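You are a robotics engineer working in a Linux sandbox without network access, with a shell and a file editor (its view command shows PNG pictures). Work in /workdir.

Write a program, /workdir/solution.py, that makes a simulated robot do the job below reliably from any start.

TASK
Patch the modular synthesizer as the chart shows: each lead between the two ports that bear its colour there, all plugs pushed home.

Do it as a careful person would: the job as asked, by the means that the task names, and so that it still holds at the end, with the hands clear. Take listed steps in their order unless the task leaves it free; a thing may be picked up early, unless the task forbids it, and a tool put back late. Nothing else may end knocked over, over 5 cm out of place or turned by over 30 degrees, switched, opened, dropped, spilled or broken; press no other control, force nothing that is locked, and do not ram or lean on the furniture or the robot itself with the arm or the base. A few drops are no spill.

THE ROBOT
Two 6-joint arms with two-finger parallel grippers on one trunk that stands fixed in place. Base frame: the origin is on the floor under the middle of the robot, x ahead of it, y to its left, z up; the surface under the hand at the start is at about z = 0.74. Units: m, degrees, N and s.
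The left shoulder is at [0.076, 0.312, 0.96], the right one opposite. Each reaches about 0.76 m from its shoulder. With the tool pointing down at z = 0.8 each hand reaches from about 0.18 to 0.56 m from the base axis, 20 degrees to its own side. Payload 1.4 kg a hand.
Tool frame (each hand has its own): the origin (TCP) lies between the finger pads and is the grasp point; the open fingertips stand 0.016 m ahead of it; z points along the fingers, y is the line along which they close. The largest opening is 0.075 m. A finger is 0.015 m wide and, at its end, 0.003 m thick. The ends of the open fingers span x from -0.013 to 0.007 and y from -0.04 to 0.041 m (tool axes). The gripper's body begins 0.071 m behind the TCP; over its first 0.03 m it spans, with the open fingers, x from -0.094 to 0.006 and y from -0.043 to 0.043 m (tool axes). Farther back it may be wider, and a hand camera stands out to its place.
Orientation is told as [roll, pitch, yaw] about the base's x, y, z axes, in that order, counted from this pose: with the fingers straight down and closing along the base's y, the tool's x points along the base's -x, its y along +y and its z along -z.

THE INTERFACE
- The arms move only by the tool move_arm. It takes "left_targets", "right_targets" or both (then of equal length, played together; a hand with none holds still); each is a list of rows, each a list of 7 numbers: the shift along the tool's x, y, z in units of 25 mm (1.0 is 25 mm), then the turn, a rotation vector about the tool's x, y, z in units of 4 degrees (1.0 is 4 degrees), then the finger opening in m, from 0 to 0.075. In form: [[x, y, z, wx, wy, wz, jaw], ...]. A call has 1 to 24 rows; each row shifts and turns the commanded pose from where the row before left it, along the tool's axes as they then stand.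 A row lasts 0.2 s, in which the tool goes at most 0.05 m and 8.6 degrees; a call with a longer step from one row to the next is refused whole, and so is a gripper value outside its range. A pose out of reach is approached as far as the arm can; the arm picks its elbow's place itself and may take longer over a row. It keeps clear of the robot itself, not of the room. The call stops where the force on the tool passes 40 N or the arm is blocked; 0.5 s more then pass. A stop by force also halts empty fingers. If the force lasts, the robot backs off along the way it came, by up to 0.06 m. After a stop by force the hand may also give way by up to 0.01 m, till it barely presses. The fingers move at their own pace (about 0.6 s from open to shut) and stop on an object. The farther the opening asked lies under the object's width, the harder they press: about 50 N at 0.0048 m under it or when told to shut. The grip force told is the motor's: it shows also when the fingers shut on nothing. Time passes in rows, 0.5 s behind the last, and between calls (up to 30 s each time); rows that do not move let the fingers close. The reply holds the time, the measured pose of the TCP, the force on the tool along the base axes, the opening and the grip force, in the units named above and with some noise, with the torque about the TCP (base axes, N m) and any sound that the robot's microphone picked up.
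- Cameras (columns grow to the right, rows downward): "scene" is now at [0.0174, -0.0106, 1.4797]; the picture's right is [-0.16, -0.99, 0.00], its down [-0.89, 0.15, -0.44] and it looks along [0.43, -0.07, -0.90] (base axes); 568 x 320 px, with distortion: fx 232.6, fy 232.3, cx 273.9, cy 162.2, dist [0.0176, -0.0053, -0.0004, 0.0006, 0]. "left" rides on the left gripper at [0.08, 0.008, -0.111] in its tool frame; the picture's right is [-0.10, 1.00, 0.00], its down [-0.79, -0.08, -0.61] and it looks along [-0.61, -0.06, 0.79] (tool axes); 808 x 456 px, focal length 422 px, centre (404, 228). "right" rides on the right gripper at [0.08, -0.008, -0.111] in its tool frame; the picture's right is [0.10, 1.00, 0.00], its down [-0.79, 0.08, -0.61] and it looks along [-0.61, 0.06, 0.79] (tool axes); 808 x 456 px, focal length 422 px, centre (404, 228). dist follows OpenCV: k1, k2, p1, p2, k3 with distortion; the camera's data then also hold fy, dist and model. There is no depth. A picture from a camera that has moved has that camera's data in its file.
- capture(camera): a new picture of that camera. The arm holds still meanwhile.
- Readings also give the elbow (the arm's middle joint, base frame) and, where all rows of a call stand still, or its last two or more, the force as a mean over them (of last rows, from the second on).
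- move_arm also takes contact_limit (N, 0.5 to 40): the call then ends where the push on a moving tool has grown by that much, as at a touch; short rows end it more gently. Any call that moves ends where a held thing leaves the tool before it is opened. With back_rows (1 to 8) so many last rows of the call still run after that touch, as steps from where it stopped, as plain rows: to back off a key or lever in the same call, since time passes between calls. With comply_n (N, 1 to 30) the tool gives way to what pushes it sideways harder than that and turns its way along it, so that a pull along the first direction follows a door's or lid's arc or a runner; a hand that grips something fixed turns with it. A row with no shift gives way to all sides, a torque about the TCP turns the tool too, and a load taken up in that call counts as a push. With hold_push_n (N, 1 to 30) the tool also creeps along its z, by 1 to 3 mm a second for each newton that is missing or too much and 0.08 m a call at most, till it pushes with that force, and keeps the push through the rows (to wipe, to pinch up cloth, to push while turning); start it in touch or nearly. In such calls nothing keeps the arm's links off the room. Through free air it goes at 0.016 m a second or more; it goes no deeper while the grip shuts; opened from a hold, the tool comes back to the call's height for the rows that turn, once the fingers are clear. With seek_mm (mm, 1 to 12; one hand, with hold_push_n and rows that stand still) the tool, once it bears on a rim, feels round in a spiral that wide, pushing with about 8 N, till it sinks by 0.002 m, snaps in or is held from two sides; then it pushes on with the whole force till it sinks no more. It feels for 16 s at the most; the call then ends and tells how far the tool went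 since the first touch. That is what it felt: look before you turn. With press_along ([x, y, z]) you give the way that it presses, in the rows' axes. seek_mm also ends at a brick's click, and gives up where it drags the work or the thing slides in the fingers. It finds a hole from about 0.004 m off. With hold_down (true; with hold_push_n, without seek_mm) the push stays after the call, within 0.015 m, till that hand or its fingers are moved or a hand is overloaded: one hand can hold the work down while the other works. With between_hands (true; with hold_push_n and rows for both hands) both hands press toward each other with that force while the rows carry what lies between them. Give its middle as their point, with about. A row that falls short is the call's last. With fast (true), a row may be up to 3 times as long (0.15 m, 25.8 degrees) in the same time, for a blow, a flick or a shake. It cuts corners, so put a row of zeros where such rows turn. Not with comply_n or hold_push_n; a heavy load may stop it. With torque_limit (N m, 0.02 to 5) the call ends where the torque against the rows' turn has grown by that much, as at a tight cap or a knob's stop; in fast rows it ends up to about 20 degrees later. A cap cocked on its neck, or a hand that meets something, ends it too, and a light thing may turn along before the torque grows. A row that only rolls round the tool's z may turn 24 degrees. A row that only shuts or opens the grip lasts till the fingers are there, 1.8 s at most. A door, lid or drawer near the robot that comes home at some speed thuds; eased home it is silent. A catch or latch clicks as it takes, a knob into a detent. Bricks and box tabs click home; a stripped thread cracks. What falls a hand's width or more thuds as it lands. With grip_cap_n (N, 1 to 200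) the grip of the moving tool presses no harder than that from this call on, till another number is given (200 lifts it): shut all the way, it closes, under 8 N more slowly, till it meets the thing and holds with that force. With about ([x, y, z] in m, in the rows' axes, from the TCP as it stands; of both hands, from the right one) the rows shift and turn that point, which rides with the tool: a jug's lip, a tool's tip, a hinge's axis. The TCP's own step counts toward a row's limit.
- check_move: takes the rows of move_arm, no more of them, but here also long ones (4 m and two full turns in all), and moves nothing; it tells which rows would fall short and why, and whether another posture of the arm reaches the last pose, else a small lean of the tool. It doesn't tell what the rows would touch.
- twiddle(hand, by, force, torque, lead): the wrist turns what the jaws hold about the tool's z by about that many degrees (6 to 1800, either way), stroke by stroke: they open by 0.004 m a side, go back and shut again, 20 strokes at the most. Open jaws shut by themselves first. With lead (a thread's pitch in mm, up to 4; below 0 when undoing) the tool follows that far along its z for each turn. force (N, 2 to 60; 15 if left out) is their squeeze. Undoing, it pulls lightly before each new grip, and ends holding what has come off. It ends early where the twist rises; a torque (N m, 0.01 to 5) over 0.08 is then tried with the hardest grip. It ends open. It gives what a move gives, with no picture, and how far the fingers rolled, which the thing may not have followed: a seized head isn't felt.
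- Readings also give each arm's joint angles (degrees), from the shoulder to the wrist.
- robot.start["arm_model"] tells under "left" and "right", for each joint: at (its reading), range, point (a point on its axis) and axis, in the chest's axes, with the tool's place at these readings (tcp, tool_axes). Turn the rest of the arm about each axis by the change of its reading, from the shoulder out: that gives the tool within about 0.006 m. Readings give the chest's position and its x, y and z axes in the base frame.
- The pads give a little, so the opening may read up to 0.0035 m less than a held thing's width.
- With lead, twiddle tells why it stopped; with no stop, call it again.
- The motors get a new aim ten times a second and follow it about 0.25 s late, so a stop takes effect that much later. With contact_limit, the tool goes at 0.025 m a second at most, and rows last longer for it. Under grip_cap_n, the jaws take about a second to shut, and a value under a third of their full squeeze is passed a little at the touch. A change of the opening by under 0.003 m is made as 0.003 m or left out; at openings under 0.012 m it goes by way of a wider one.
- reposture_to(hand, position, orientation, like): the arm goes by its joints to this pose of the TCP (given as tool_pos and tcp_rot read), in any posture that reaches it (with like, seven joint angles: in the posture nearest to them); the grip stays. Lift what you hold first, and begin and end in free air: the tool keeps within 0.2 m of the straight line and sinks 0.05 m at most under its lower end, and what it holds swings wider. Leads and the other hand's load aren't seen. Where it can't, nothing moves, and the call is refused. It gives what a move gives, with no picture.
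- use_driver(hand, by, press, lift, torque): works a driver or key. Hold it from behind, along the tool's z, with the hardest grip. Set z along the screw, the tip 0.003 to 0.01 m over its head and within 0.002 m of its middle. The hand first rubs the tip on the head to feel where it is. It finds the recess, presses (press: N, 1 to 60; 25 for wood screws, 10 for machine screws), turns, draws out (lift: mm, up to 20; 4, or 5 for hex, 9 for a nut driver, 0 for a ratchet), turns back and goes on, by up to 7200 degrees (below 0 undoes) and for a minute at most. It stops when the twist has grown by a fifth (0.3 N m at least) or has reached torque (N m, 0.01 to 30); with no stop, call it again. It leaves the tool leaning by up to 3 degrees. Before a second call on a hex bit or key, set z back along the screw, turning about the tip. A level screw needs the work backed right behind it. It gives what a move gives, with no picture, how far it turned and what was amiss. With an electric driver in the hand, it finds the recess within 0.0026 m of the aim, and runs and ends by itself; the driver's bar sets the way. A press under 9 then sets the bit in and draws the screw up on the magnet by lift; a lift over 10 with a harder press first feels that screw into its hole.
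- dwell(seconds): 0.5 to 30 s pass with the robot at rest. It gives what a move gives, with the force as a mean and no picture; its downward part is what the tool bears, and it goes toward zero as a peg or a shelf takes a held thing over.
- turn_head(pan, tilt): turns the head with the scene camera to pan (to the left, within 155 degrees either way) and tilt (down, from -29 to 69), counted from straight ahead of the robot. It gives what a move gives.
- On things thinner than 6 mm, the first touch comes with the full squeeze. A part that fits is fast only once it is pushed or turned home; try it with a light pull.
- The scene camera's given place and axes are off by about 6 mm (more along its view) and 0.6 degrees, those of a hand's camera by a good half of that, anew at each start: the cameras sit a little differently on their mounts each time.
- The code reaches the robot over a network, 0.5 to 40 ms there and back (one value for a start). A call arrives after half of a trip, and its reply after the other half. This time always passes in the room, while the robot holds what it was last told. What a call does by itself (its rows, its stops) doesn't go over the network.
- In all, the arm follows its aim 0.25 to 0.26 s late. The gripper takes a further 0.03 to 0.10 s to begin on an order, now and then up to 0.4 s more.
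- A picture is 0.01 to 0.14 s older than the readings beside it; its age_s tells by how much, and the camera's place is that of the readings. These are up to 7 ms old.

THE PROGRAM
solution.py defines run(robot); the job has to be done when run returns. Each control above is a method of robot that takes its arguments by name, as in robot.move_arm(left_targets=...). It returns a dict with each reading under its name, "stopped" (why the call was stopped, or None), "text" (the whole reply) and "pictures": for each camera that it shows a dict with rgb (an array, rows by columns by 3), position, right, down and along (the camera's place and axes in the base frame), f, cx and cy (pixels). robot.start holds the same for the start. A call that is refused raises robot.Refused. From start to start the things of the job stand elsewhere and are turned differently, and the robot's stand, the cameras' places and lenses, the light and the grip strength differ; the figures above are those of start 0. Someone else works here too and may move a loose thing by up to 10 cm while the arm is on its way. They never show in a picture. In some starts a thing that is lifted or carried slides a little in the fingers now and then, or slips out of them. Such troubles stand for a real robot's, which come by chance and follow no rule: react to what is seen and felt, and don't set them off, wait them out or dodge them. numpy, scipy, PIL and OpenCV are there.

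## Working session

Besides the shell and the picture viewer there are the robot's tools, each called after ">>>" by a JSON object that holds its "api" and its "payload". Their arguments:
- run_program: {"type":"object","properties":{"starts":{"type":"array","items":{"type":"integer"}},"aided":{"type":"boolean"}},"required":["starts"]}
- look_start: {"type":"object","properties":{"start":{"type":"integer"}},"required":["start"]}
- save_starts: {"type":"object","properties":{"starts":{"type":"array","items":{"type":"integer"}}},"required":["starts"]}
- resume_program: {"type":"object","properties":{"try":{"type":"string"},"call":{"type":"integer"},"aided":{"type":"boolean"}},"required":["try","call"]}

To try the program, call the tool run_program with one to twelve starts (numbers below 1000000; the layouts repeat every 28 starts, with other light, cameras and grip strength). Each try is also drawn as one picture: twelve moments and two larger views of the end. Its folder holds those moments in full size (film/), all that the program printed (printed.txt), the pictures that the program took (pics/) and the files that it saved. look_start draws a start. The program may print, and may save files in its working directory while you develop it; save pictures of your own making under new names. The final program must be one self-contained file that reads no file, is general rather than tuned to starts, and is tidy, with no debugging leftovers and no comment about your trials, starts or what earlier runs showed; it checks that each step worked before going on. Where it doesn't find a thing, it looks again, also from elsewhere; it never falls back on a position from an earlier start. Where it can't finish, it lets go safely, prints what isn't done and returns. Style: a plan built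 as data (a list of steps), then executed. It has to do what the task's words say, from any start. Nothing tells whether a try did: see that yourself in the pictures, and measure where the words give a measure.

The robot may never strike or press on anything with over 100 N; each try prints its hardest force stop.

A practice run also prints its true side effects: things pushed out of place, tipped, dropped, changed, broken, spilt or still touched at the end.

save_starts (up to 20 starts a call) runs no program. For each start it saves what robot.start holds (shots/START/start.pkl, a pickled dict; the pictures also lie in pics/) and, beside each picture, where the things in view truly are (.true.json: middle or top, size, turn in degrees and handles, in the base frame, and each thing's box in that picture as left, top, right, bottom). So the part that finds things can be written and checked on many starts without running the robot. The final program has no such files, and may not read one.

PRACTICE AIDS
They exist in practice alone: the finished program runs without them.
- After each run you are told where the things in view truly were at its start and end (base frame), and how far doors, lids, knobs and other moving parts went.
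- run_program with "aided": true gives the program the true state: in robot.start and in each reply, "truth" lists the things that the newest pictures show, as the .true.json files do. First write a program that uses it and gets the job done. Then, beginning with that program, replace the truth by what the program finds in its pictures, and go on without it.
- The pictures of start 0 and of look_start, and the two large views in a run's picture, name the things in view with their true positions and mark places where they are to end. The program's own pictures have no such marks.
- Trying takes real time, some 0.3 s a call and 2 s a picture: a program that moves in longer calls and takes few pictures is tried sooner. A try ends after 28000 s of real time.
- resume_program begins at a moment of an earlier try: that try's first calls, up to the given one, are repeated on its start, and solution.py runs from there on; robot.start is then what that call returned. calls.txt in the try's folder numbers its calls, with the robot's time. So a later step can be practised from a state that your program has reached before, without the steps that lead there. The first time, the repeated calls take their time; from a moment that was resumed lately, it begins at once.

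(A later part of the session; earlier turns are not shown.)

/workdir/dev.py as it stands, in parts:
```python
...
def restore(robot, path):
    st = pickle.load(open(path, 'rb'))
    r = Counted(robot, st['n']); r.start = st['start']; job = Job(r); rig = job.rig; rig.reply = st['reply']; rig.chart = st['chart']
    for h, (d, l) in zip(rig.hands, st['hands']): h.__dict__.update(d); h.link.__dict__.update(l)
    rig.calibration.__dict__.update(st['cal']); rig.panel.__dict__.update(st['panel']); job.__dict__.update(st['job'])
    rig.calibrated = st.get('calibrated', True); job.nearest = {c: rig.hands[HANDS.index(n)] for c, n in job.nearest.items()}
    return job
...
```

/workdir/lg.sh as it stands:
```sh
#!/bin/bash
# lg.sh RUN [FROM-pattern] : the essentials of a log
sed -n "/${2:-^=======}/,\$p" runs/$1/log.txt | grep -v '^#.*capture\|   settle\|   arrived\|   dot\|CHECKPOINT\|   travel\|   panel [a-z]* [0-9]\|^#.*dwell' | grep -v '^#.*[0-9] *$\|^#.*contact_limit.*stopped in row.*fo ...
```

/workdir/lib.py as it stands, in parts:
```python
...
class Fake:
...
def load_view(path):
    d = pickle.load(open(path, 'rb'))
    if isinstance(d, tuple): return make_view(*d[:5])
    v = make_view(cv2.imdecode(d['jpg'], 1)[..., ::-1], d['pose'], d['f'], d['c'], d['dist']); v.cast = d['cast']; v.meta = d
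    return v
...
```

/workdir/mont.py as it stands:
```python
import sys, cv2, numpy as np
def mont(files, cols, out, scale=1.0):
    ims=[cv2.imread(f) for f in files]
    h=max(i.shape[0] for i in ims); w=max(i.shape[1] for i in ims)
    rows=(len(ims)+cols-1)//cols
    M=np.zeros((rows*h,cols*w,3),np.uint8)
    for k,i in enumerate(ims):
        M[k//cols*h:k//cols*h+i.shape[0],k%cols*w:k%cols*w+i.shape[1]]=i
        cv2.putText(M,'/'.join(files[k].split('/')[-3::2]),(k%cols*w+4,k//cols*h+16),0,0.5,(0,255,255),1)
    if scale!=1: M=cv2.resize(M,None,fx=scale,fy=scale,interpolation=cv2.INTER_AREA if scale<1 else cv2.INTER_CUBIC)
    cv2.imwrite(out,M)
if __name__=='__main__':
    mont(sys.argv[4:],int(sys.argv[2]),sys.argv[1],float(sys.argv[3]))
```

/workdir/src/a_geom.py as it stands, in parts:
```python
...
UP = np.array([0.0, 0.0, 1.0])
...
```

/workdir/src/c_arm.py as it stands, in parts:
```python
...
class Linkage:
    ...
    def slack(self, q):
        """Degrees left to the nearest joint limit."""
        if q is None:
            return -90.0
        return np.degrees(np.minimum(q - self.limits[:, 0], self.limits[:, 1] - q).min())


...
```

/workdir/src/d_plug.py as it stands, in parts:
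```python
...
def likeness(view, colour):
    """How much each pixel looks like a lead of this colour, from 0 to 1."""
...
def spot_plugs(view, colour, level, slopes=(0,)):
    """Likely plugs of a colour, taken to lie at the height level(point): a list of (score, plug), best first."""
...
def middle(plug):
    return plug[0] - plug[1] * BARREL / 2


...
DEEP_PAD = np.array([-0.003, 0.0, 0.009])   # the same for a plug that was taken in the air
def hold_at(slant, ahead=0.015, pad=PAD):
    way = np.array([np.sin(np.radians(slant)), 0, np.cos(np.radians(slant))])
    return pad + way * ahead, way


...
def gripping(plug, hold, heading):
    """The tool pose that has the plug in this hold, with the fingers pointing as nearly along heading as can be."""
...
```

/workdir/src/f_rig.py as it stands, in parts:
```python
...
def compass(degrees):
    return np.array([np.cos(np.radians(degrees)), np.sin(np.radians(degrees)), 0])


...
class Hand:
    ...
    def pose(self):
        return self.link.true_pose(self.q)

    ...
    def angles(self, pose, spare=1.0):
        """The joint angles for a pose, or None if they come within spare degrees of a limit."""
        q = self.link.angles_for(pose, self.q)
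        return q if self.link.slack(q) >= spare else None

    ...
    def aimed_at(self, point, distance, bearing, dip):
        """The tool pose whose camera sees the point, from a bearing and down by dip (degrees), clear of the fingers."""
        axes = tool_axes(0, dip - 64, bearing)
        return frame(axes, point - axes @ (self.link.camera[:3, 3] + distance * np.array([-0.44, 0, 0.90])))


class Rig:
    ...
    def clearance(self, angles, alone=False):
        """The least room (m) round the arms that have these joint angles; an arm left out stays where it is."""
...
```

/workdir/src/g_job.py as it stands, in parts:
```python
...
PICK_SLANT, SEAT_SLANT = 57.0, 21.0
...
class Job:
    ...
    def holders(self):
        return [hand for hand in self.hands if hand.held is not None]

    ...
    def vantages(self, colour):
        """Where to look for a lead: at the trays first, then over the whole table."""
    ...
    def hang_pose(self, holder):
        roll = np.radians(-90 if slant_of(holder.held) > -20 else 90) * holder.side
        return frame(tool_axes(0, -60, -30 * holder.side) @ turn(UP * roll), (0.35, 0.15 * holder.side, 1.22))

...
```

```bash
cd /workdir && ls runs/033_start0 | head -80; ./lg.sh 033_start0 | head -150
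```

```text
calls.txt
ck_118_taken.pkl
ck_123_wall.pkl
ck_129_turned.pkl
ck_130_over.pkl
ck_140_seated.pkl
ck_141_over.pkl
ck_151_seated.pkl
ck_153_after_red.pkl
ck_159_trouble.pkl
ck_173_picked.pkl
ck_191_taken.pkl
ck_196_wall.pkl
ck_202_turned.pkl
ck_203_over.pkl
ck_211_seated.pkl
ck_212_over.pkl
ck_222_seated.pkl
ck_224_after_orange.pkl
ck_237_picked.pkl
ck_240_trouble.pkl
ck_27_ready.pkl
ck_39_picked.pkl
ck_58_taken.pkl
ck_63_wall.pkl
ck_71_turned.pkl
ck_72_over.pkl
ck_80_seated.pkl
ck_81_over.pkl
ck_83_trouble.pkl
film
film.png
log.txt
pics
printed.txt
solution.py
v0026_chart.pkl
v0029_loose_red.pkl
v0031_loose_red.pkl
v0033_loose_red.pkl
v0047_hang_red+.pkl
v0047_hang_red.pkl
v0049_hang_red.pkl
v0053_hang_red.pkl
v0057_hang_red.pkl
v0062_before_red_left+.pkl
v0062_before_red_left.pkl
v0062_before_red_right+.pkl
v0062_before_red_right.pkl
v0071_after_red_left+.pkl
v0071_after_red_left.pkl
v0071_after_red_right+.pkl
v0071_after_red_right.pkl
v0074_seat_red_left+.pkl
v0074_seat_red_left.pkl
v0074_seat_red_right+.pkl
v0074_seat_red_right.pkl
v0083_seat_red_right+.pkl
v0083_seat_red_right.pkl
v0098_before_red_left+.pkl
v0098_before_red_left.pkl
v0098_before_red_right+.pkl
v0098_before_red_right.pkl
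v0107_hang_red+.pkl
v0107_hang_red.pkl
v0109_hang_red.pkl
v0113_hang_red.pkl
v0117_hang_red.pkl
v0122_before_red_left+.pkl
v0122_before_red_left.pkl
v0122_before_red_right+.pkl
v0122_before_red_right.pkl
v0129_after_red_left+.pkl
v0129_after_red_left.pkl
v0129_after_red_right+.pkl
v0129_after_red_right.pkl
v0132_seat_red_left+.pkl
v0132_seat_red_left.pkl
v0132_seat_red_right+.pkl
v0132_seat_red_right.pkl
======= red
   plug red 0.94 [40] [0.2953 0.2618 0.7517] [ 0. -1. -0.]
   plug red 0.94 [41] [0.3337 0.2622 0.7521] [-0. -1.  0.]
   plug red 0.6 [22] [0.3344 0.2745 0.7518] [ 0.12  0.99 -0.  ]
   plug red 0.94 [40] [0.3342 0.2611 0.7519] [-0. -1. -0.]
   plug red 0.81 [25] [0.2955 0.2617 0.7501] [-0.01 -1.   -0.01]
   plug red 0.91 [37] [0.3344 0.2617 0.7508] [-0.01 -1.    0.01]
   plug red 0.91 [37] [0.2956 0.2616 0.7509] [ 0. -1. -0.]
   plug red 0.67 [14] [0.3345 0.2733 0.7498] [-0.  1.  0.]
   hanging 0.8 [42, 24] [ 0.014  0.005 -0.005] [-0.01 -0.07 -1.  ] true d [ 9.4  0.3 -0.6] tilt 4
   hanging [39] [15.6  6.1 -5.6] [-0.   -0.06 -1.  ] [-23.8   1.8  29. ] true d [ 7.4 -0.6  0.4] tilt 4
   hanging [40] [16.1  9.8 -5.9] [-0.02 -0.09 -1.  ] [-1.7  1.4  3.2] true d [ 6.7 -4.6  0.8] tilt 4
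   hanging [39] [16.3  9.8 -5.5] [-0.   -0.07 -1.  ] [-2.6 -0.3 -1.3] true d [ 6.7 -4.4  0.3] tilt 4
   hold left [ 6.2 -0.1 19.9] 56.4 [12.8  0.9] [11, 14] tilt 44.8 true 45 d [ 6.5 -1.7 -0.6]
   hold right [ 6.7  0.2 15.2] 56.0 [10.6 -3.3] [0, 2] tilt 43.8 true 43 d [ 4.2 -2.5 -0.4]
   short [1.9 6.4]
   short [-1.1  3.5]
   short [-1.2  0.4]
   hold left [-1.1 -0.4 25.7] 21.7 [13.8  2.4] [7, 15] tilt 10.1 true 11 d [ 7.4 -1.4 -1. ]
   hold right [ 1.3  0.1 18.9] 30.7 [ 8.7 -1. ] [4, 4] tilt 18.9 true 21 d [ 4.5 -1.7 -0.8]
   hold left [-1.1 -0.4 25.6] 22.1 [13.7  2.5] [4, 19] tilt 0.6 true 1 d [ 7.9 -3.5 -1.8]
   hold right [ 1.2 -0.  18.7] 31.6 [ 8.5 -0.9] [0, 4] tilt 13.7 true 15 d [ 5.3 -3.2 -0.8]
   tip - port [-0.9  0.4  8.4] [-0.01  0.   -1.  ]
   nose 5.5 [ 0.  -0.  -8.5]
#77 t=105.7 PUSH L 8 [0.3287, 0.136, 0.8151] F[-5.7, 3.0, 20.9] w0.0096/50.3  ['heard: snap']
   nose -1.2 True
   hold right [ 1.2 -0.  18.6] 32.5 [ 8.4 -0.8] [3, 6] tilt 1.5 true 2 d [ 7.4 -2.9 -0.3]
TROUBLE red the plug has slid in the fingers
#94 t=123.3  L 11 [0.3307, 0.1338, 0.8471] F[0.2, -0.5, -1.6] w0.0096/50.0  ['heard: pop']
   hold left [ 2.1 -0.2 26. ] 21.4 [15.3 -0.6] [12, 5] tilt 9.4 true 9 d [ 7.9 -3.  -1. ]
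   hold right [ 1.4  0.  18.3] 31.7 [ 8.2 -1.2] [4, 5] tilt 19.4 true 21 d [ 6.5 -2.  -1.5]
   hanging 0.62 [32, 30] [ 0.057 -0.018  0.014] [ 0.17  0.36 -0.92] true d [12.4 -0.5 -3.8] tilt 24
   hanging [41] [ 58.  -17.2  13.2] [ 0.02  0.07 -1.  ] [-10.7  -0.2  38.4] true d [ 9.2 -5.1 -4. ] tilt 24
   hanging [30] [ 58.8 -14.8  13.8] [-0.    0.01 -1.  ] [-4.2  0.5  1.9] true d [ 8.2 -8.2 -4.7] tilt 24
   hanging [34] [ 62.  -11.1  12.2] [ 0.11  0.23 -0.97] [-1.7  0.1  2. ] true d [ 6.3 -9.3 -2.6] tilt 24
   hold left [ 2.2 -0.2 26.1] 21.4 [15.4 -0.6] [11, 10] tilt 9.7 true 9 d [ 7.6 -2.2 -1.4]
   hold right [ 9.1  0.1 17.6] 36.4 [12.3 -7.2] [7, 7] tilt 24.0 true 21 d [ 4.4 -3.1 -0.1]
   short [1.4]
   hold left [ 2.2 -0.1 26.1] 21.9 [15.4 -0.5] [11, 8] tilt 10.2 true 9 d [ 8.3 -1.6 -1.3]
   hold right [ 7.7  0.  18.6] 26.6 [11.1 -7.5] [10, 12] tilt 14.5 true 15 d [ 5.3 -2.  -1.1]
   hold left [ 2.4 -0.2 26.1] 21.4 [15.4 -0.8] [10, 15] tilt 0.4 true 1 d [ 8.5 -3.2 -1.2]
   hold right [ 8.  -0.1 18.1] 26.2 [10.7 -8. ] [6, 13] tilt 8.0 true 9 d [ 6.8 -2.9 -1.4]
   tip - port [-2.2 -0.6 10.1] [ 0.01 -0.   -1.  ]
   nose 8.0 [-0.2 -0.3 -6. ]
#137 t=174.0 PUSH L 8 [0.3305, 0.1333, 0.8173] F[-2.0, 1.5, 17.1] w0.0096/50.1  ['heard: snap']
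   nose -0.6 True
   hold right [ 7.8 -0.  18.4] 26.2 [10.9 -7.8] [0, 13] tilt 0.2 true 1 d [ 8.2 -3.3 -0.7]
   tip - port [-0.1  0.4  9.2] [ 0. -0. -1.]
   nose 7.6 [ 0.8 -0.4 -6.4]
#148 t=186.0 PUSH R 8 [0.3647, 0.0761, 0.805] F[-3.7, -3.7, 21.1] w0.0097/49.9  ['heard: snap']
   nose -2.6 True
======= orange
   plug orange 0.92 [43] [0.3656 0.2603 0.7512] [-0.   -1.   -0.01]
   plug orange 0.9 [44] [0.4039 0.2608 0.7521] [ 0.01 -1.    0.01]
   plug orange 0.67 [16] [0.3655 0.2706 0.7517] [-0.02  1.   -0.  ]
   plug orange 0.75 [40] [0.3659 0.2596 0.753 ] [-0. -1. -0.]
   plug orange 0.54 [16] [0.3659 0.2705 0.7516] [-0.01  1.   -0.  ]
   plug orange 0.5 [16] [0.404  0.2478 0.7519] [-0.15 -0.99  0.  ]
   plug orange 0.68 [35] [0.3661 0.2597 0.7511] [ 0.03 -1.   -0.02]
   plug orange 0.64 [16] [0.4043 0.247  0.7524] [-0.11 -0.99 -0.  ]
TROUBLE orange the orange plug is no longer there
   plug orange 0.92 [43] [0.3659 0.2592 0.7519] [ 0.01 -1.    0.01]
   plug orange 0.92 [43] [0.4043 0.2596 0.7518] [-0.01 -1.    0.  ]
   plug orange 0.8 [40] [0.366  0.2599 0.7524] [ 0. -1. -0.]
   plug orange 0.7 [35] [0.3663 0.2609 0.7516] [ 0.   -1.   -0.02]
   plug orange 0.6 [27] [0.4052 0.2612 0.7516] [-0.01 -1.   -0.01]
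   hanging 0.58 [14, 42] [ 0.022 -0.    -0.009] [ 0.07  0.08 -0.99] true d [ 15.    9.8 -10. ] tilt 3
   hanging [32] [ 21.5   5.4 -16.1] [ 0.06 -0.01 -1.  ] [-16.3   0.6  40.1] true d [14.9  3.1 -3.4] tilt 3
   hanging [31] [ 25.8   8.5 -17.5] [ 0.06 -0.01 -1.  ] [-2.6 -2.   4.1] true d [10.6 -0.1 -2. ] tilt 3
   hanging [37] [ 27.2  10.8 -18.6] [ 0.06 -0.02 -1.  ] [0.  0.1 3.7] true d [ 9.2 -2.5 -0.8] tilt 3
   hold left [ 6.2 -0.4 20.3] 56.1 [13.1  1.1] [13, 16] tilt 44.3 true 44 d [ 8.2 -2.1 -0.8]
   hold right [ 9.2 -0.  20.9] 58.0 [15.9  0.5] [18, 16] tilt 46.2 true 46 d [ 5.5 -3.  -0.7]
   short [ 0.6 -1. ]
   hold left [ 0.4 -0.1 25.3] 26.8 [13.8  2.1] [13, 16] tilt 15.4 true 17 d [ 9.2 -1.8 -1.2]
   hold right [ 0.9  0.  27.6] 25.9 [16.2  2.4] [18, 15] tilt 14.3 true 15 d [ 7.  -2.5 -1.8]
   hold left [ 0.  -0.4 25.1] 27.7 [13.5  2.5] [8, 19] tilt 1.0 true 2 d [ 8.8 -3.6 -1.5]
   hold right [ 1.1 -0.  28. ] 26.4 [16.6  2.5] [20, 11] tilt 8.8 true 8 d [ 8.  -4.6 -0.5]
   tip - port [-0.7  1.1  9.5] [-0.01  0.01 -1.  ]
   nose 13.3 [ 0.5 -0.7 -0.7]
#208 t=260.6 PUSH L 4 [0.3639, 0.132, 0.8165] F[-0.6, 0.1, 4.8] w0.0096/49.9 stopped in row 4 (left hand): it sank and bears again, or is held from two sides; the commanded pose is now th ['
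   nose 0.3 True
   hold right [ 1.3 -0.1 27.2] 25.4 [16.   1.8] [18, 12] tilt 0.7 true 0 d [ 8.1 -1.7 -1.5]
   tip - port [-5.  -0.6 12.4] [ 0.    0.01 -1.  ]
   nose 7.9 [ 0.3 -0.5 -6.1]
#219 t=272.8 PUSH R 8 [0.317, 0.0436, 0.811] F[-5.2, -6.4, 20.1] w0.0097/50.2  ['heard: snap']
   nose -2.0 True
======= yellow
   search: no pose in reach is clear
   plug yellow 0.94 [42] [ 0.3742 -0.2516  0.7512] [0. 1. 0.]
   plug yellow 0.91 [42] [ 0.3355 -0.252   0.7514] [-0.03  1.    0.  ]
   plug yellow 0.71 [12] [ 0.3358 -0.265   0.7515] [ 0. -1.  0.]
   plug yellow 0.7 [18] [ 0.3742 -0.2588  0.7514] [ 0.01 -1.    0.  ]
   plug yellow 0.92 [40] [ 0.3358 -0.2527  0.7508] [-0.02  1.   -0.01]
   plug yellow 0.64 [13] [ 0.336  -0.2636  0.751 ] [ 0.01 -1.   -0.  ]
   plug yellow 0.64 [21] [ 0.374  -0.2442  0.7515] [-0.09  1.    0.  ]
   plug yellow 0.94 [40] [ 0.3364 -0.2542  0.7529] [-0.01  1.   -0.01]
   plug yellow 0.89 [36] [ 0.3753 -0.2534  0.7516] [-0.01  1.   -0.  ]
#240 t=304.4  L 19 [0.2988, -0.1375, 1.0316] F[-2.4, 3.1, -1.2] w0.04/0.1  ['left hand out of reach, approached as far as the arm can: row 19 (row 19: the arm would meet the other arm; short
TROUBLE yellow a move was stopped or fell short
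```

View /workdir/start0/pics/000_scene.png

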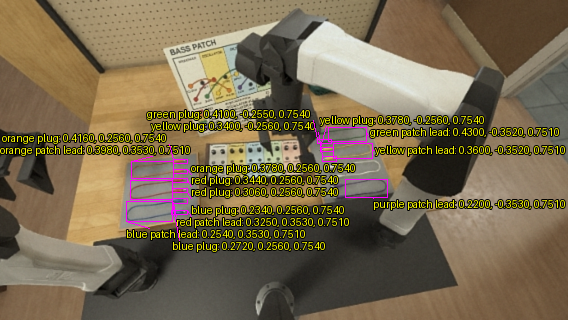

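View /workdir/runs/033_start0/film.png

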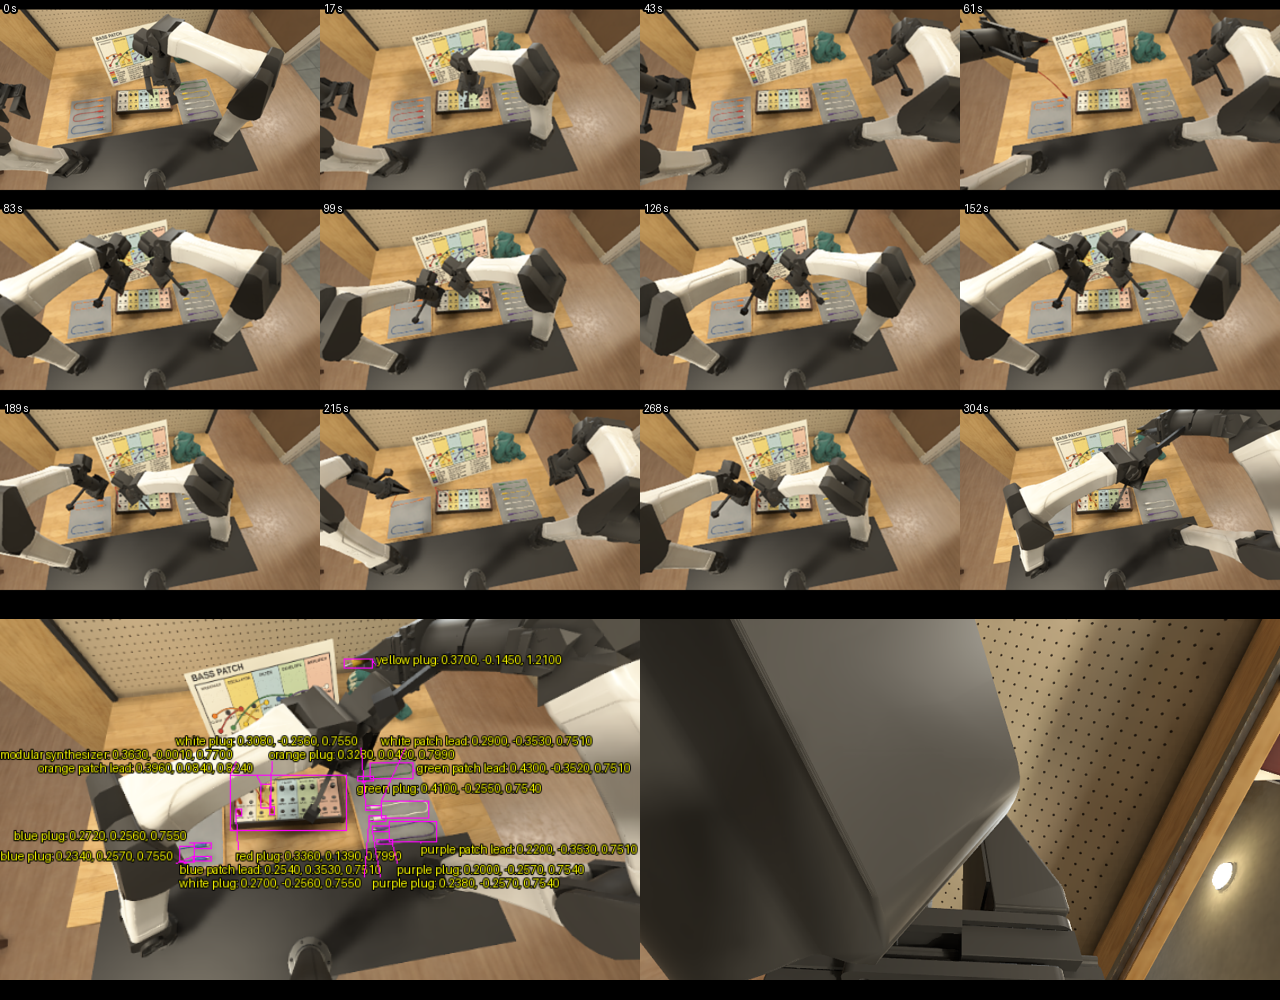

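```bash
cd /workdir && cat show.py last.py; grep -n "other arm" runs/033_start*/log.txt | cut -c1-400; sed -n '/======= red/,$p' runs/033_start5/log.txt | cut -c1-220 | head -60
```

```text
import sys
from lib import *
# show.py RUN GLOB COLS W H SCALE : crops around the first plug
run,pat,cols,W,H,S=sys.argv[1],sys.argv[2],int(sys.argv[3]),int(sys.argv[4]),int(sys.argv[5]),float(sys.argv[6])
fs=sorted(sum([glob.glob(f'runs/{run}/v{p}*.pkl') for p in pat.split(',')],[]))
ims=[]
for f in fs:
    v=load_view(f); pl=v.meta['plugs']
    im=cv2.resize(v.rgb,None,fx=S,fy=S,interpolation=cv2.INTER_CUBIC if S>1 else cv2.INTER_AREA)
    if len(sys.argv)<8:
        for p in pl: draw_plug(v,p,im,S=S)
    c=v.project(middle(pl[0])) if pl else v.size/2
    w,h=int(min(W,808)*S),int(min(H,456)*S)
    x=int(np.clip(c[0]*S-w/2,0,im.shape[1]-w)); y=int(np.clip(c[1]*S-h/2,0,im.shape[0]-h))
    im=im[y:y+h,x:x+w,::-1].copy(); cv2.putText(im,f.split('/')[-1][1:-4]+' '+f.split('/')[1][-3:],(4,14),0,.5,(255,255,255),1)
    ims.append(np.pad(im,((0,2),(0,2),(0,0))))
while len(ims)%cols: ims.append(0*ims[0])
cv2.imwrite('view/a.png',np.vstack([np.hstack(ims[i:i+cols]) for i in range(0,len(ims),cols)]))
import sys,glob
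from mont import mont
run=sys.argv[1]; fs=sorted(glob.glob(f'runs/{run}/pics/*.png'),key=lambda f:int(f.split('/')[-1].split('_')[0]))
sel=sys.argv[2]
fs=eval(f'fs[{sel}]') if ':' in sel else [f for f in fs if int(f.split('/')[-1].split('_')[0]) in eval(f'[{sel}]')]
mont(fs,int(sys.argv[3]),'view/a.png',float(sys.argv[4]))
runs/033_start0/log.txt:570:#240 move_arm t=304.4  L 19 [0.2988, -0.1375, 1.0316] F[-2.4, 3.1, -1.2] w0.04/0.1  ['left hand out of reach, approached as far as the arm can: row 19 (row 19: the arm would meet the other arm; short by 0.036 m and 2.0 degrees)']
runs/033_start5/log.txt:119:#41 move_arm t=64.3  R 20 [0.3055, 0.1379, 1.0378] F[-2.2, -4.0, -1.6] w0.0399/0.1  ['right hand out of reach, approached as far as the arm can: row 19 (row 19: the arm would meet the other arm; short by 0.033 m and 2.0 degrees)']
runs/033_start5/log.txt:128:#45 move_arm t=67.7  R 2 [0.3057, 0.138, 1.0379] F[-0.9, -2.3, -0.7] w0.0399/0.1  ['right hand out of reach, approached as far as the arm can: row 1 (row 1: the arm would meet the other arm; short by 0.034 m and 2.0 degrees)']
runs/033_start5/log.txt:137:#49 move_arm t=71.3  R 2 [0.3057, 0.138, 1.0379] F[-1.1, -2.1, -0.5] w0.0399/0.0  ['right hand out of reach, approached as far as the arm can: row 1 (row 1: the arm would meet the other arm; short by 0.033 m and 2.0 degrees)']
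======= red
   travel 0.154 [1, 1]
#28 move_arm t=46.2  L 13 [0.3486, 0.2748, 0.9573] F[0.4, 1.3, 0.1] w0.0/41.8 R 13 [0.2931, -0.4024, 1.0025] F[0.9, -1.2, 1.0] w0.0/42.2  
   arrived [[2.4, 0.5], [1.3, 0.2]]
#29 capture left
   plug red 0.94 [40] [0.35   0.2515 0.7521] [-0.08 -1.   -0.  ]
   plug red 0.93 [41] [0.3879 0.2475 0.7521] [-0.12 -0.99 -0.  ]
   plug red 0.64 [21] [0.3512 0.2596 0.7519] [ 0.24  0.97 -0.  ]
   plug red 0.57 [21] [0.3901 0.2594 0.7519] [ 0.25  0.97 -0.  ]
   travel 0.068 [1, 1]
#30 move_arm t=49.0  L 4 [0.3529, 0.2658, 0.8371] F[-0.8, -1.1, 2.1] w0.0279/0.0 R 4 [0.2931, -0.4024, 1.0025] F[0.4, -0.4, 1.1] w0.0/41.6  
   arrived [[1.3, 0.5], [1.3, 0.2]]
#31 capture left
   plug red 0.94 [40] [0.3511 0.2536 0.7514] [-0.11 -0.99 -0.01]
   plug red 0.66 [19] [0.3879 0.24   0.752 ] [-0.25 -0.97  0.  ]
   travel 0.015 [1, 1]
#32 move_arm t=50.2  L 2 [0.3523, 0.2673, 0.7847] F[-0.8, -0.6, 2.4] w0.0279/0.2 R 2 [0.293, -0.4024, 1.0025] F[1.6, -0.3, 1.3] w0.0/41.5  
   arrived [[1.3, 0.3], [1.3, 0.2]]
#33 capture left
   plug red 0.91 [38] [0.3521 0.2538 0.7493] [-0.08 -1.   -0.01]
   plug red 0.89 [36] [0.39   0.2499 0.7529] [-0.11 -0.99  0.  ]
   plug red 0.66 [13] [0.3527 0.2666 0.7512] [-0.04  1.    0.  ]
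#34 move_arm t=51.3  L 1 [0.3525, 0.2674, 0.7747] F[0.4, -0.3, 1.7] w0.0279/0.1  
   arrived [[1.8, 0.5]]
   settle [ 1.3 -0.9 -0.9] 0.5
#35 move_arm t=52.0  L 1 [0.3535, 0.2665, 0.773] F[-1.7, -1.5, 2.1] w0.0279/0.2  
   settle [0.3 0.  0.8] 0.6
#36 move_arm t=53.3 {'contact_limit': 6} L 13 [0.3542, 0.2653, 0.7717] F[-0.8, 1.0, 0.0] w0.0279/0.1 stopped in row 4 (left hand): the force on the tool changed by as much as was asked; the commanded pose now li 
#37 move_arm t=54.2 {'grip_cap_n': 200} L 1 [0.3542, 0.2664, 0.7716] F[0.4, 0.6, 0.1] w0.0097/56.4  
#38 move_arm t=55.8  L 5 [0.3566, 0.267, 0.9419] F[0.7, -0.1, -1.4] w0.0097/56.2  
   arrived [[2.5, 0.4]]
CHECKPOINT picked 38
   travel 0.162 [1]
#39 move_arm t=56.6  R 1 [0.293, -0.4024, 1.0024] F[0.7, -1.1, -0.4] w0.0/42.0  
   arrived [[1.3, 0.2]]
#40 move_arm t=59.9  L 14 [0.3585, 0.1608, 1.2136] F[0.2, 1.5, -0.2] w0.0097/56.3  
   arrived [[1.3, 0.3]]
   travel 0.0 [1]
#41 move_arm t=64.3  R 20 [0.3055, 0.1379, 1.0378] F[-2.2, -4.0, -1.6] w0.0399/0.1  ['right hand out of reach, approached as far as the arm can: row 19 (row 19: the arm would meet the other arm; short by 0.033 m and 2.0 
   arrived [[67.2, 4.7]]
TROUBLE red a move was stopped or fell short
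CHECKPOINT trouble 41
#42 move_arm t=65.0 {'grip_cap_n': 200} L 1 [0.3586, 0.1611, 1.2137] F[0.7, -0.5, 0.5] w0.0097/56.2  
#43 move_arm t=65.8 {'grip_cap_n': 200} R 1 [0.3056, 0.138, 1.0378] F[-1.7, -3.8, -2.4] w0.0399/0.0  
#44 move_arm t=66.5  L 1 [0.3586, 0.1608, 1.2137] F[0.2, 0.6, 0.5] w0.0097/56.4 R 1 [0.3056, 0.138, 1.0379] F[-0.8, -3.4, -1.0] w0.0399/0.0  
   arrived [[0.3, 0.1], [0.3, 0.0]]
   travel -0.008 [1]
#45 move_arm t=67.7  R 2 [0.3057, 0.138, 1.0379] F[-0.9, -2.3, -0.7] w0.0399/0.1  ['right hand out of reach, approached as far as the arm can: row 1 (row 1: the arm would meet the other arm; short by 0.034 m and 2.0 degr
   arrived [[67.2, 4.7]]
TROUBLE red a move was stopped or fell short
CHECKPOINT trouble 45
#46 move_arm t=68.5 {'grip_cap_n': 200} L 1 [0.3586, 0.1608, 1.2137] F[0.1, 0.8, -0.7] w0.0097/56.0  
#47 move_arm t=69.2 {'grip_cap_n': 200} R 1 [0.3057, 0.138, 1.0379] F[-1.1, -2.3, -0.6] w0.0399/0.1  
#48 move_arm t=70.0  L 1 [0.3585, 0.1606, 1.2136] F[0.5, 0.9, 0.2] w0.0097/55.9 R 1 [0.3057, 0.138, 1.0379] F[-1.5, -3.0, -0.9] w0.0399/0.0  
   arrived [[0.3, 0.1], [0.2, 0.0]]
   travel -0.007 [1]
#49 move_arm t=71.3  R 2 [0.3057, 0.138, 1.0379] F[-1.1, -2.1, -0.5] w0.0399/0.0  ['right hand out of reach, approached as far as the arm can: row 1 (row 1: the arm would meet the other arm; short by 0.033 m and 2.0 degr
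   arrived [[67.2, 4.7]]
TROUBLE red a move was stopped or fell short
CHECKPOINT trouble 49
```

```bash
cd /workdir && cat > t4.py <<'E'
from lib import *
for ck in ('033_start5/ck_41_trouble','033_start0/ck_240_trouble'):
    job=restore(Fake(),f'runs/{ck}.pkl'); rig=job.rig
    holder=job.holders[0]; taker=holder.other; side=holder.side
    high=job.hang_pose(holder)
    around = holder.pose[:3, 3] - high[:3, :3] @ holder.held[1] * 0.055 - UP * 0.305
    print(ck, around, 'now', rig.clearance({h:h.q for h in rig.hands}))
    for b in (25,35,45,60,75,85,95):
        out=[]
        for dip in (26,22,18,14):
            for dist in (0.2,0.25):
                p=taker.aimed_at(around+UP*0.015,dist,b*side,dip); q=taker.angles(p,-90)
                out.append(f'{1000*rig.clearance({taker:q}):4.0f}/{taker.link.slack(q):3.0f}' if q is not None else '   -    ')
        print(b,*out)
    hold, heading = hold_at(PICK_SLANT, 0.016, DEEP_PAD), compass(60 * side)
    p=gripping((around,-UP),hold,heading); q=taker.angles(p,-90); print('take',rig.clearance({taker:q}),taker.link.slack(q),p[:3,3])
    for hand,poses in list(job.vantages('yellow'))[:2]:
        for p in poses:
            q=hand.angles(p,-90); print(hand.name,p[:3,3], hand.link.slack(q), q is not None and np.degrees(q), q is not None and rig.clearance({hand:q},True))
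print(np.degrees(hand.link.limits))
E
python3 t4.py
```

```text
033_start5/ck_41_trouble [0.351 0.204 0.93 ] now -0.015493271782881887
25  -25/ 25  -30/ 26  -10/ 37   -8/ 36    5/ 46   10/ 45   23/ 53    1/ 50
35  -18/ 37  -15/ 37    1/ 47   -5/ 47   16/ 56    9/ 55   23/ 62   19/ 59
45   -7/ 44  -25/ 44    7/ 53  -14/ 53   10/ 62    1/ 62   17/ 71   19/ 69
60   -7/ 47   -9/ 48    8/ 57    1/ 57   19/ 66   16/ 66   27/ 75   32/ 75
75  -13/ 45   19/ 46    3/ 55   37/ 55   20/ 64   50/ 64   37/ 72   64/ 72
85  -20/ 40   19/ 40   -3/ 50   37/ 49   15/ 59   56/ 58   32/ 64   74/ 61
95  -18/ 32   20/ 31   -2/ 42   39/ 40   15/ 50   57/ 48   32/ 55   75/ 52
take 0.051426121254928306 85.30832208132541 [0.347 0.196 0.948]
left [0.348 0.267 0.956] 17.159491581339697 [-16.776  10.428 107.216  70.841  64.586  73.673] 0.1927089553582581
left [0.348 0.226 0.955] 19.492215280935064 [ -3.203   5.956 107.85   68.508  75.689  88.515] 0.20227826730249177
left [0.348 0.186 0.945] 15.404663898241985 [ 10.863   7.531 105.205  69.354  87.584 102.595] 0.18184299509260424
right [ 0.348 -0.396  0.956] 11.731074643847844 [-33.054  22.734  90.547  76.269  71.905  51.892] 0.19600850042530216
right [ 0.348 -0.355  0.955] 19.811471230762603 [-22.466  11.658 100.279  68.189  80.215  64.449] 0.20474673944515753
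right [ 0.348 -0.315  0.946] 25.102450032395257 [ -9.272   5.081 106.934  62.898  90.913  78.142] 0.18039305078857862
033_start0/ck_240_trouble [ 0.353 -0.198  0.928] now -0.008910131079216621
25  -23/ 27  -30/ 27   -9/ 37   -8/ 36    6/ 46   14/ 44   23/ 54   11/ 52
35  -13/ 37  -14/ 37    1/ 47   -3/ 46   18/ 55    9/ 55   29/ 63   25/ 60
45   -4/ 43  -14/ 43   11/ 52   -6/ 52   22/ 61    7/ 61   27/ 70   23/ 70
60   -8/ 46    8/ 47    7/ 56   16/ 56   24/ 65   28/ 65   41/ 73   43/ 73
75  -13/ 44   19/ 44    3/ 53   38/ 53   20/ 62   57/ 62   38/ 71   77/ 71
85  -12/ 39   22/ 38    4/ 48   41/ 47   21/ 57   60/ 56   38/ 63   78/ 60
95   -4/ 31   30/ 29   11/ 40   48/ 38   27/ 48   66/ 46   43/ 54   84/ 51
take 0.053115534851576385 83.66954877153863 [ 0.349 -0.19   0.946]
right [ 0.348 -0.326  0.956] 12.856885206452489 [-26.277  15.424 100.375  75.143  66.324  63.062] 0.19575428316699733
right [ 0.348 -0.285  0.955] 17.885340427522834 [-13.743   7.645 105.233  70.115  76.172  77.301] 0.20462527482680343
right [ 0.348 -0.245  0.946] 19.943641509934682 [  0.519   5.396 106.958  68.056  87.782  91.82 ] 0.17971373195349616
left [0.347 0.337 0.956] 15.049432174450446 [-25.864  15.711  99.887  72.951  69.635  61.588] 0.195398451534593
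left [0.347 0.296 0.955] 20.528867821968742 [-13.564   7.224 105.499  67.471  79.069  75.681] 0.2042778190631419
left [0.347 0.256 0.946] 23.117595782053723 [  0.721   4.127 108.017  64.882  90.445  90.281] 0.18232074165461448
[[-148.  173.]
 [ -88.  118.]
 [   2.  175.]
 [ -88.   88.]
 [   2.  178.]
 [-118.  118.]]
```

```bash
cd /workdir && python3 show.py 033_start0 '0181_hang,0182_hang,018[3-9]_hang,0047_hang,0107_hang' 3 808 456 0.7 && ls runs/033_start0/v01[5-9]*
```

```text
runs/033_start0/v0155_loose_orange.pkl
runs/033_start0/v0157_loose_orange.pkl
runs/033_start0/v0159_loose_orange.pkl
runs/033_start0/v0164_loose_orange.pkl
runs/033_start0/v0166_loose_orange.pkl
runs/033_start0/v0168_loose_orange.pkl
runs/033_start0/v0181_hang_orange+.pkl
runs/033_start0/v0181_hang_orange.pkl
runs/033_start0/v0183_hang_orange.pkl
runs/033_start0/v0187_hang_orange.pkl
runs/033_start0/v0190_hang_orange.pkl
runs/033_start0/v0195_before_orange_left+.pkl
runs/033_start0/v0195_before_orange_left.pkl
runs/033_start0/v0195_before_orange_right+.pkl
runs/033_start0/v0195_before_orange_right.pkl
```

View /workdir/view/a.png

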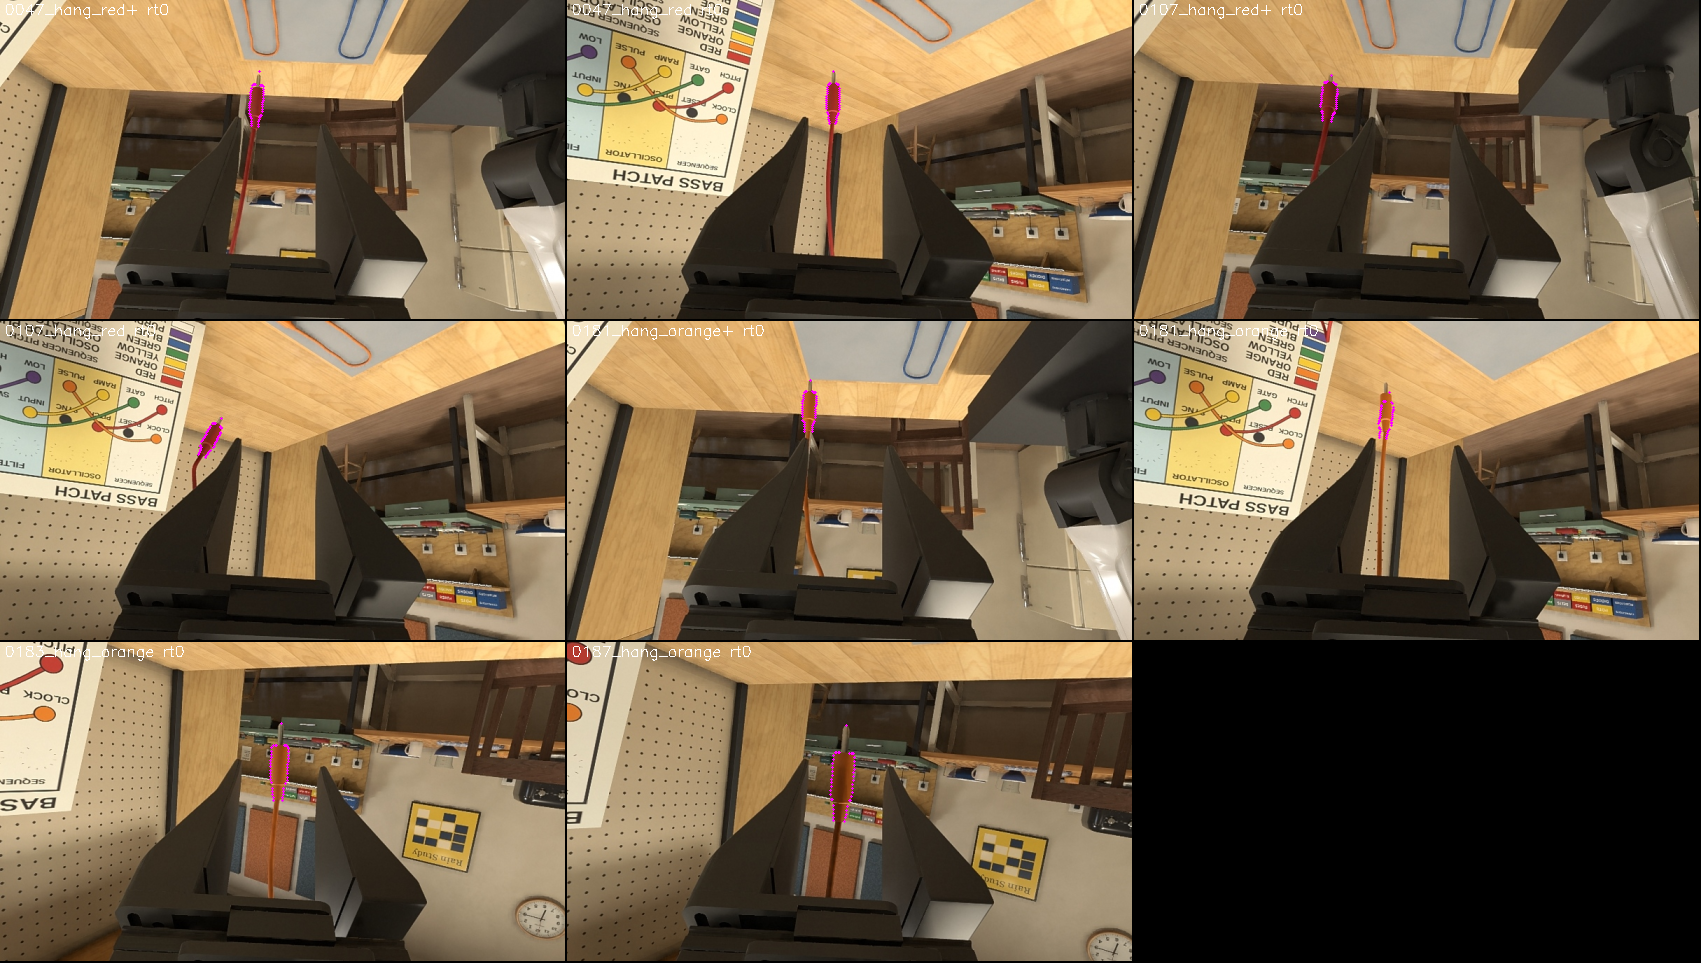

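```bash
cd /workdir && ls runs/033_start0/v02[2-9]*; cat > t5.py <<'E'
from lib import *
ims=[]
for f in sorted(glob.glob('runs/033_start0/v02[2-9]*loose_yellow*.pkl'))[1:]:
    v=load_view(f)
    L=likeness(v,'white'); 
    ims.append(np.hstack([v.rgb[...,::-1],cv2.cvtColor((L*255).astype(np.uint8),cv2.COLOR_GRAY2BGR)]))
    print(f,[ (round(s,2),middle(p)) for s,p in spot_plugs(v,'white',lambda p:0.752)])
cv2.imwrite('view/a.png',np.vstack(ims))
E
python3 t5.py; grep -n "settle\|hanging" runs/033_start0/log.txt | sed -n 1,60p
```

```text
runs/033_start0/v0226_loose_yellow.pkl
runs/033_start0/v0228_loose_yellow.pkl
runs/033_start0/v0230_loose_yellow.pkl
runs/033_start0/v0232_loose_yellow.pkl
runs/033_start0/v0228_loose_yellow.pkl []
runs/033_start0/v0230_loose_yellow.pkl [(np.float64(0.86), array([ 0.265, -0.255,  0.752])), (np.float64(0.6), array([ 0.302, -0.256,  0.752])), (np.float64(0.52), array([ 0.456, -0.284,  0.752])), (np.float64(0.51), array([ 0.456, -0.37 ,  0.752])), (np.float64(0.5), array([ 0.351, -0.283,  0.752])), (np.float64(0.46), array([ 0.456, -0.308,  0.752]))]
runs/033_start0/v0232_loose_yellow.pkl [(np.float64(0.85), array([ 0.265, -0.256,  0.752])), (np.float64(0.76), array([ 0.303, -0.249,  0.752])), (np.float64(0.55), array([ 0.265, -0.27 ,  0.752])), (np.float64(0.47), array([ 0.455, -0.208,  0.752]))]
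104:   settle [2.2 0.1 0.2] 0.2
106:   settle [-0.9 -0.4  0.4] 0.3
128:   hanging 0.8 [42, 24] [ 0.014  0.005 -0.005] [-0.01 -0.07 -1.  ] true d [ 9.4  0.3 -0.6] tilt 4
132:   hanging [39] [15.6  6.1 -5.6] [-0.   -0.06 -1.  ] [-23.8   1.8  29. ] true d [ 7.4 -0.6  0.4] tilt 4
135:   settle [-2.8  1.6  1.8] 0.5
137:   settle [-1.2 -0.3 -0.3] 0.4
140:   hanging [40] [16.1  9.8 -5.9] [-0.02 -0.09 -1.  ] [-1.7  1.4  3.2] true d [ 6.7 -4.6  0.8] tilt 4
143:   settle [-3.6  1.7  1.1] 0.2
145:   settle [-0.4 -0.9  1. ] 0.2
148:   hanging [39] [16.3  9.8 -5.5] [-0.   -0.07 -1.  ] [-2.6 -0.3 -1.3] true d [ 6.7 -4.4  0.3] tilt 4
191:   settle [ 0.6 -0.2 -3.5] 0.6
193:   settle [ 0.2 -0.1 -0.1] 0.8
225:   settle [ 2.2 -0.1  0.7] 0.9
227:   settle [-0.7  0.8 -0.2] 0.7
256:   hanging 0.62 [32, 30] [ 0.057 -0.018  0.014] [ 0.17  0.36 -0.92] true d [12.4 -0.5 -3.8] tilt 24
260:   hanging [41] [ 58.  -17.2  13.2] [ 0.02  0.07 -1.  ] [-10.7  -0.2  38.4] true d [ 9.2 -5.1 -4. ] tilt 24
263:   settle [ 0.1 -1.2  0.5] 0.9
265:   settle [-1.  -0.6 -0.3] 0.9
268:   hanging [30] [ 58.8 -14.8  13.8] [-0.    0.01 -1.  ] [-4.2  0.5  1.9] true d [ 8.2 -8.2 -4.7] tilt 24
271:   settle [-0.5 -1.6 -1. ] 0.8
273:   settle [-0.  -0.6  0.9] 0.7
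276:   hanging [34] [ 62.  -11.1  12.2] [ 0.11  0.23 -0.97] [-1.7  0.1  2. ] true d [ 6.3 -9.3 -2.6] tilt 24
315:   settle [ 2.5  0.4 -5.1] 0.5
317:   settle [ 0.9 -0.5  1.1] 0.3
319:   settle [-1.   0.3  0.2] 0.4
339:   settle [ 0.1 -0.5 -4.2] 0.2
341:   settle [ 0.8  1.1 -0.3] 0.3
343:   settle [0.8 0.5 1.3] 0.4
405:   settle [-0.5  0.9 -1.1] 0.5
407:   settle [-0.   0.7  0.2] 0.6
428:   hanging 0.58 [14, 42] [ 0.022 -0.    -0.009] [ 0.07  0.08 -0.99] true d [ 15.    9.8 -10. ] tilt 3
432:   hanging [32] [ 21.5   5.4 -16.1] [ 0.06 -0.01 -1.  ] [-16.3   0.6  40.1] true d [14.9  3.1 -3.4] tilt 3
435:   settle [ 2.8  0.1 -1.2] 0.4
437:   settle [ 0.1 -1.3  0.5] 0.4
440:   hanging [31] [ 25.8   8.5 -17.5] [ 0.06 -0.01 -1.  ] [-2.6 -2.   4.1] true d [10.6 -0.1 -2. ] tilt 3
443:   settle [ 3.4 -1.3 -0.8] 0.4
445:   settle [ 0.1  0.3 -0.8] 0.5
447:   hanging [37] [ 27.2  10.8 -18.6] [ 0.06 -0.02 -1.  ] [0.  0.1 3.7] true d [ 9.2 -2.5 -0.8] tilt 3
486:   settle [ 0.2 -0.7 -4.7] 1.0
488:   settle [-0.1  0.2 -0. ] 1.1
507:   settle [ 5.   1.2 -7.4] 0.8
509:   settle [1.4 1.9 1.2] 0.5
511:   settle [-1.  -1.2 -0.1] 0.8
556:   settle [ 3.9  1.8 -1.7] 0.4
558:   settle [ 0.6 -0.1 -0.2] 0.3
```

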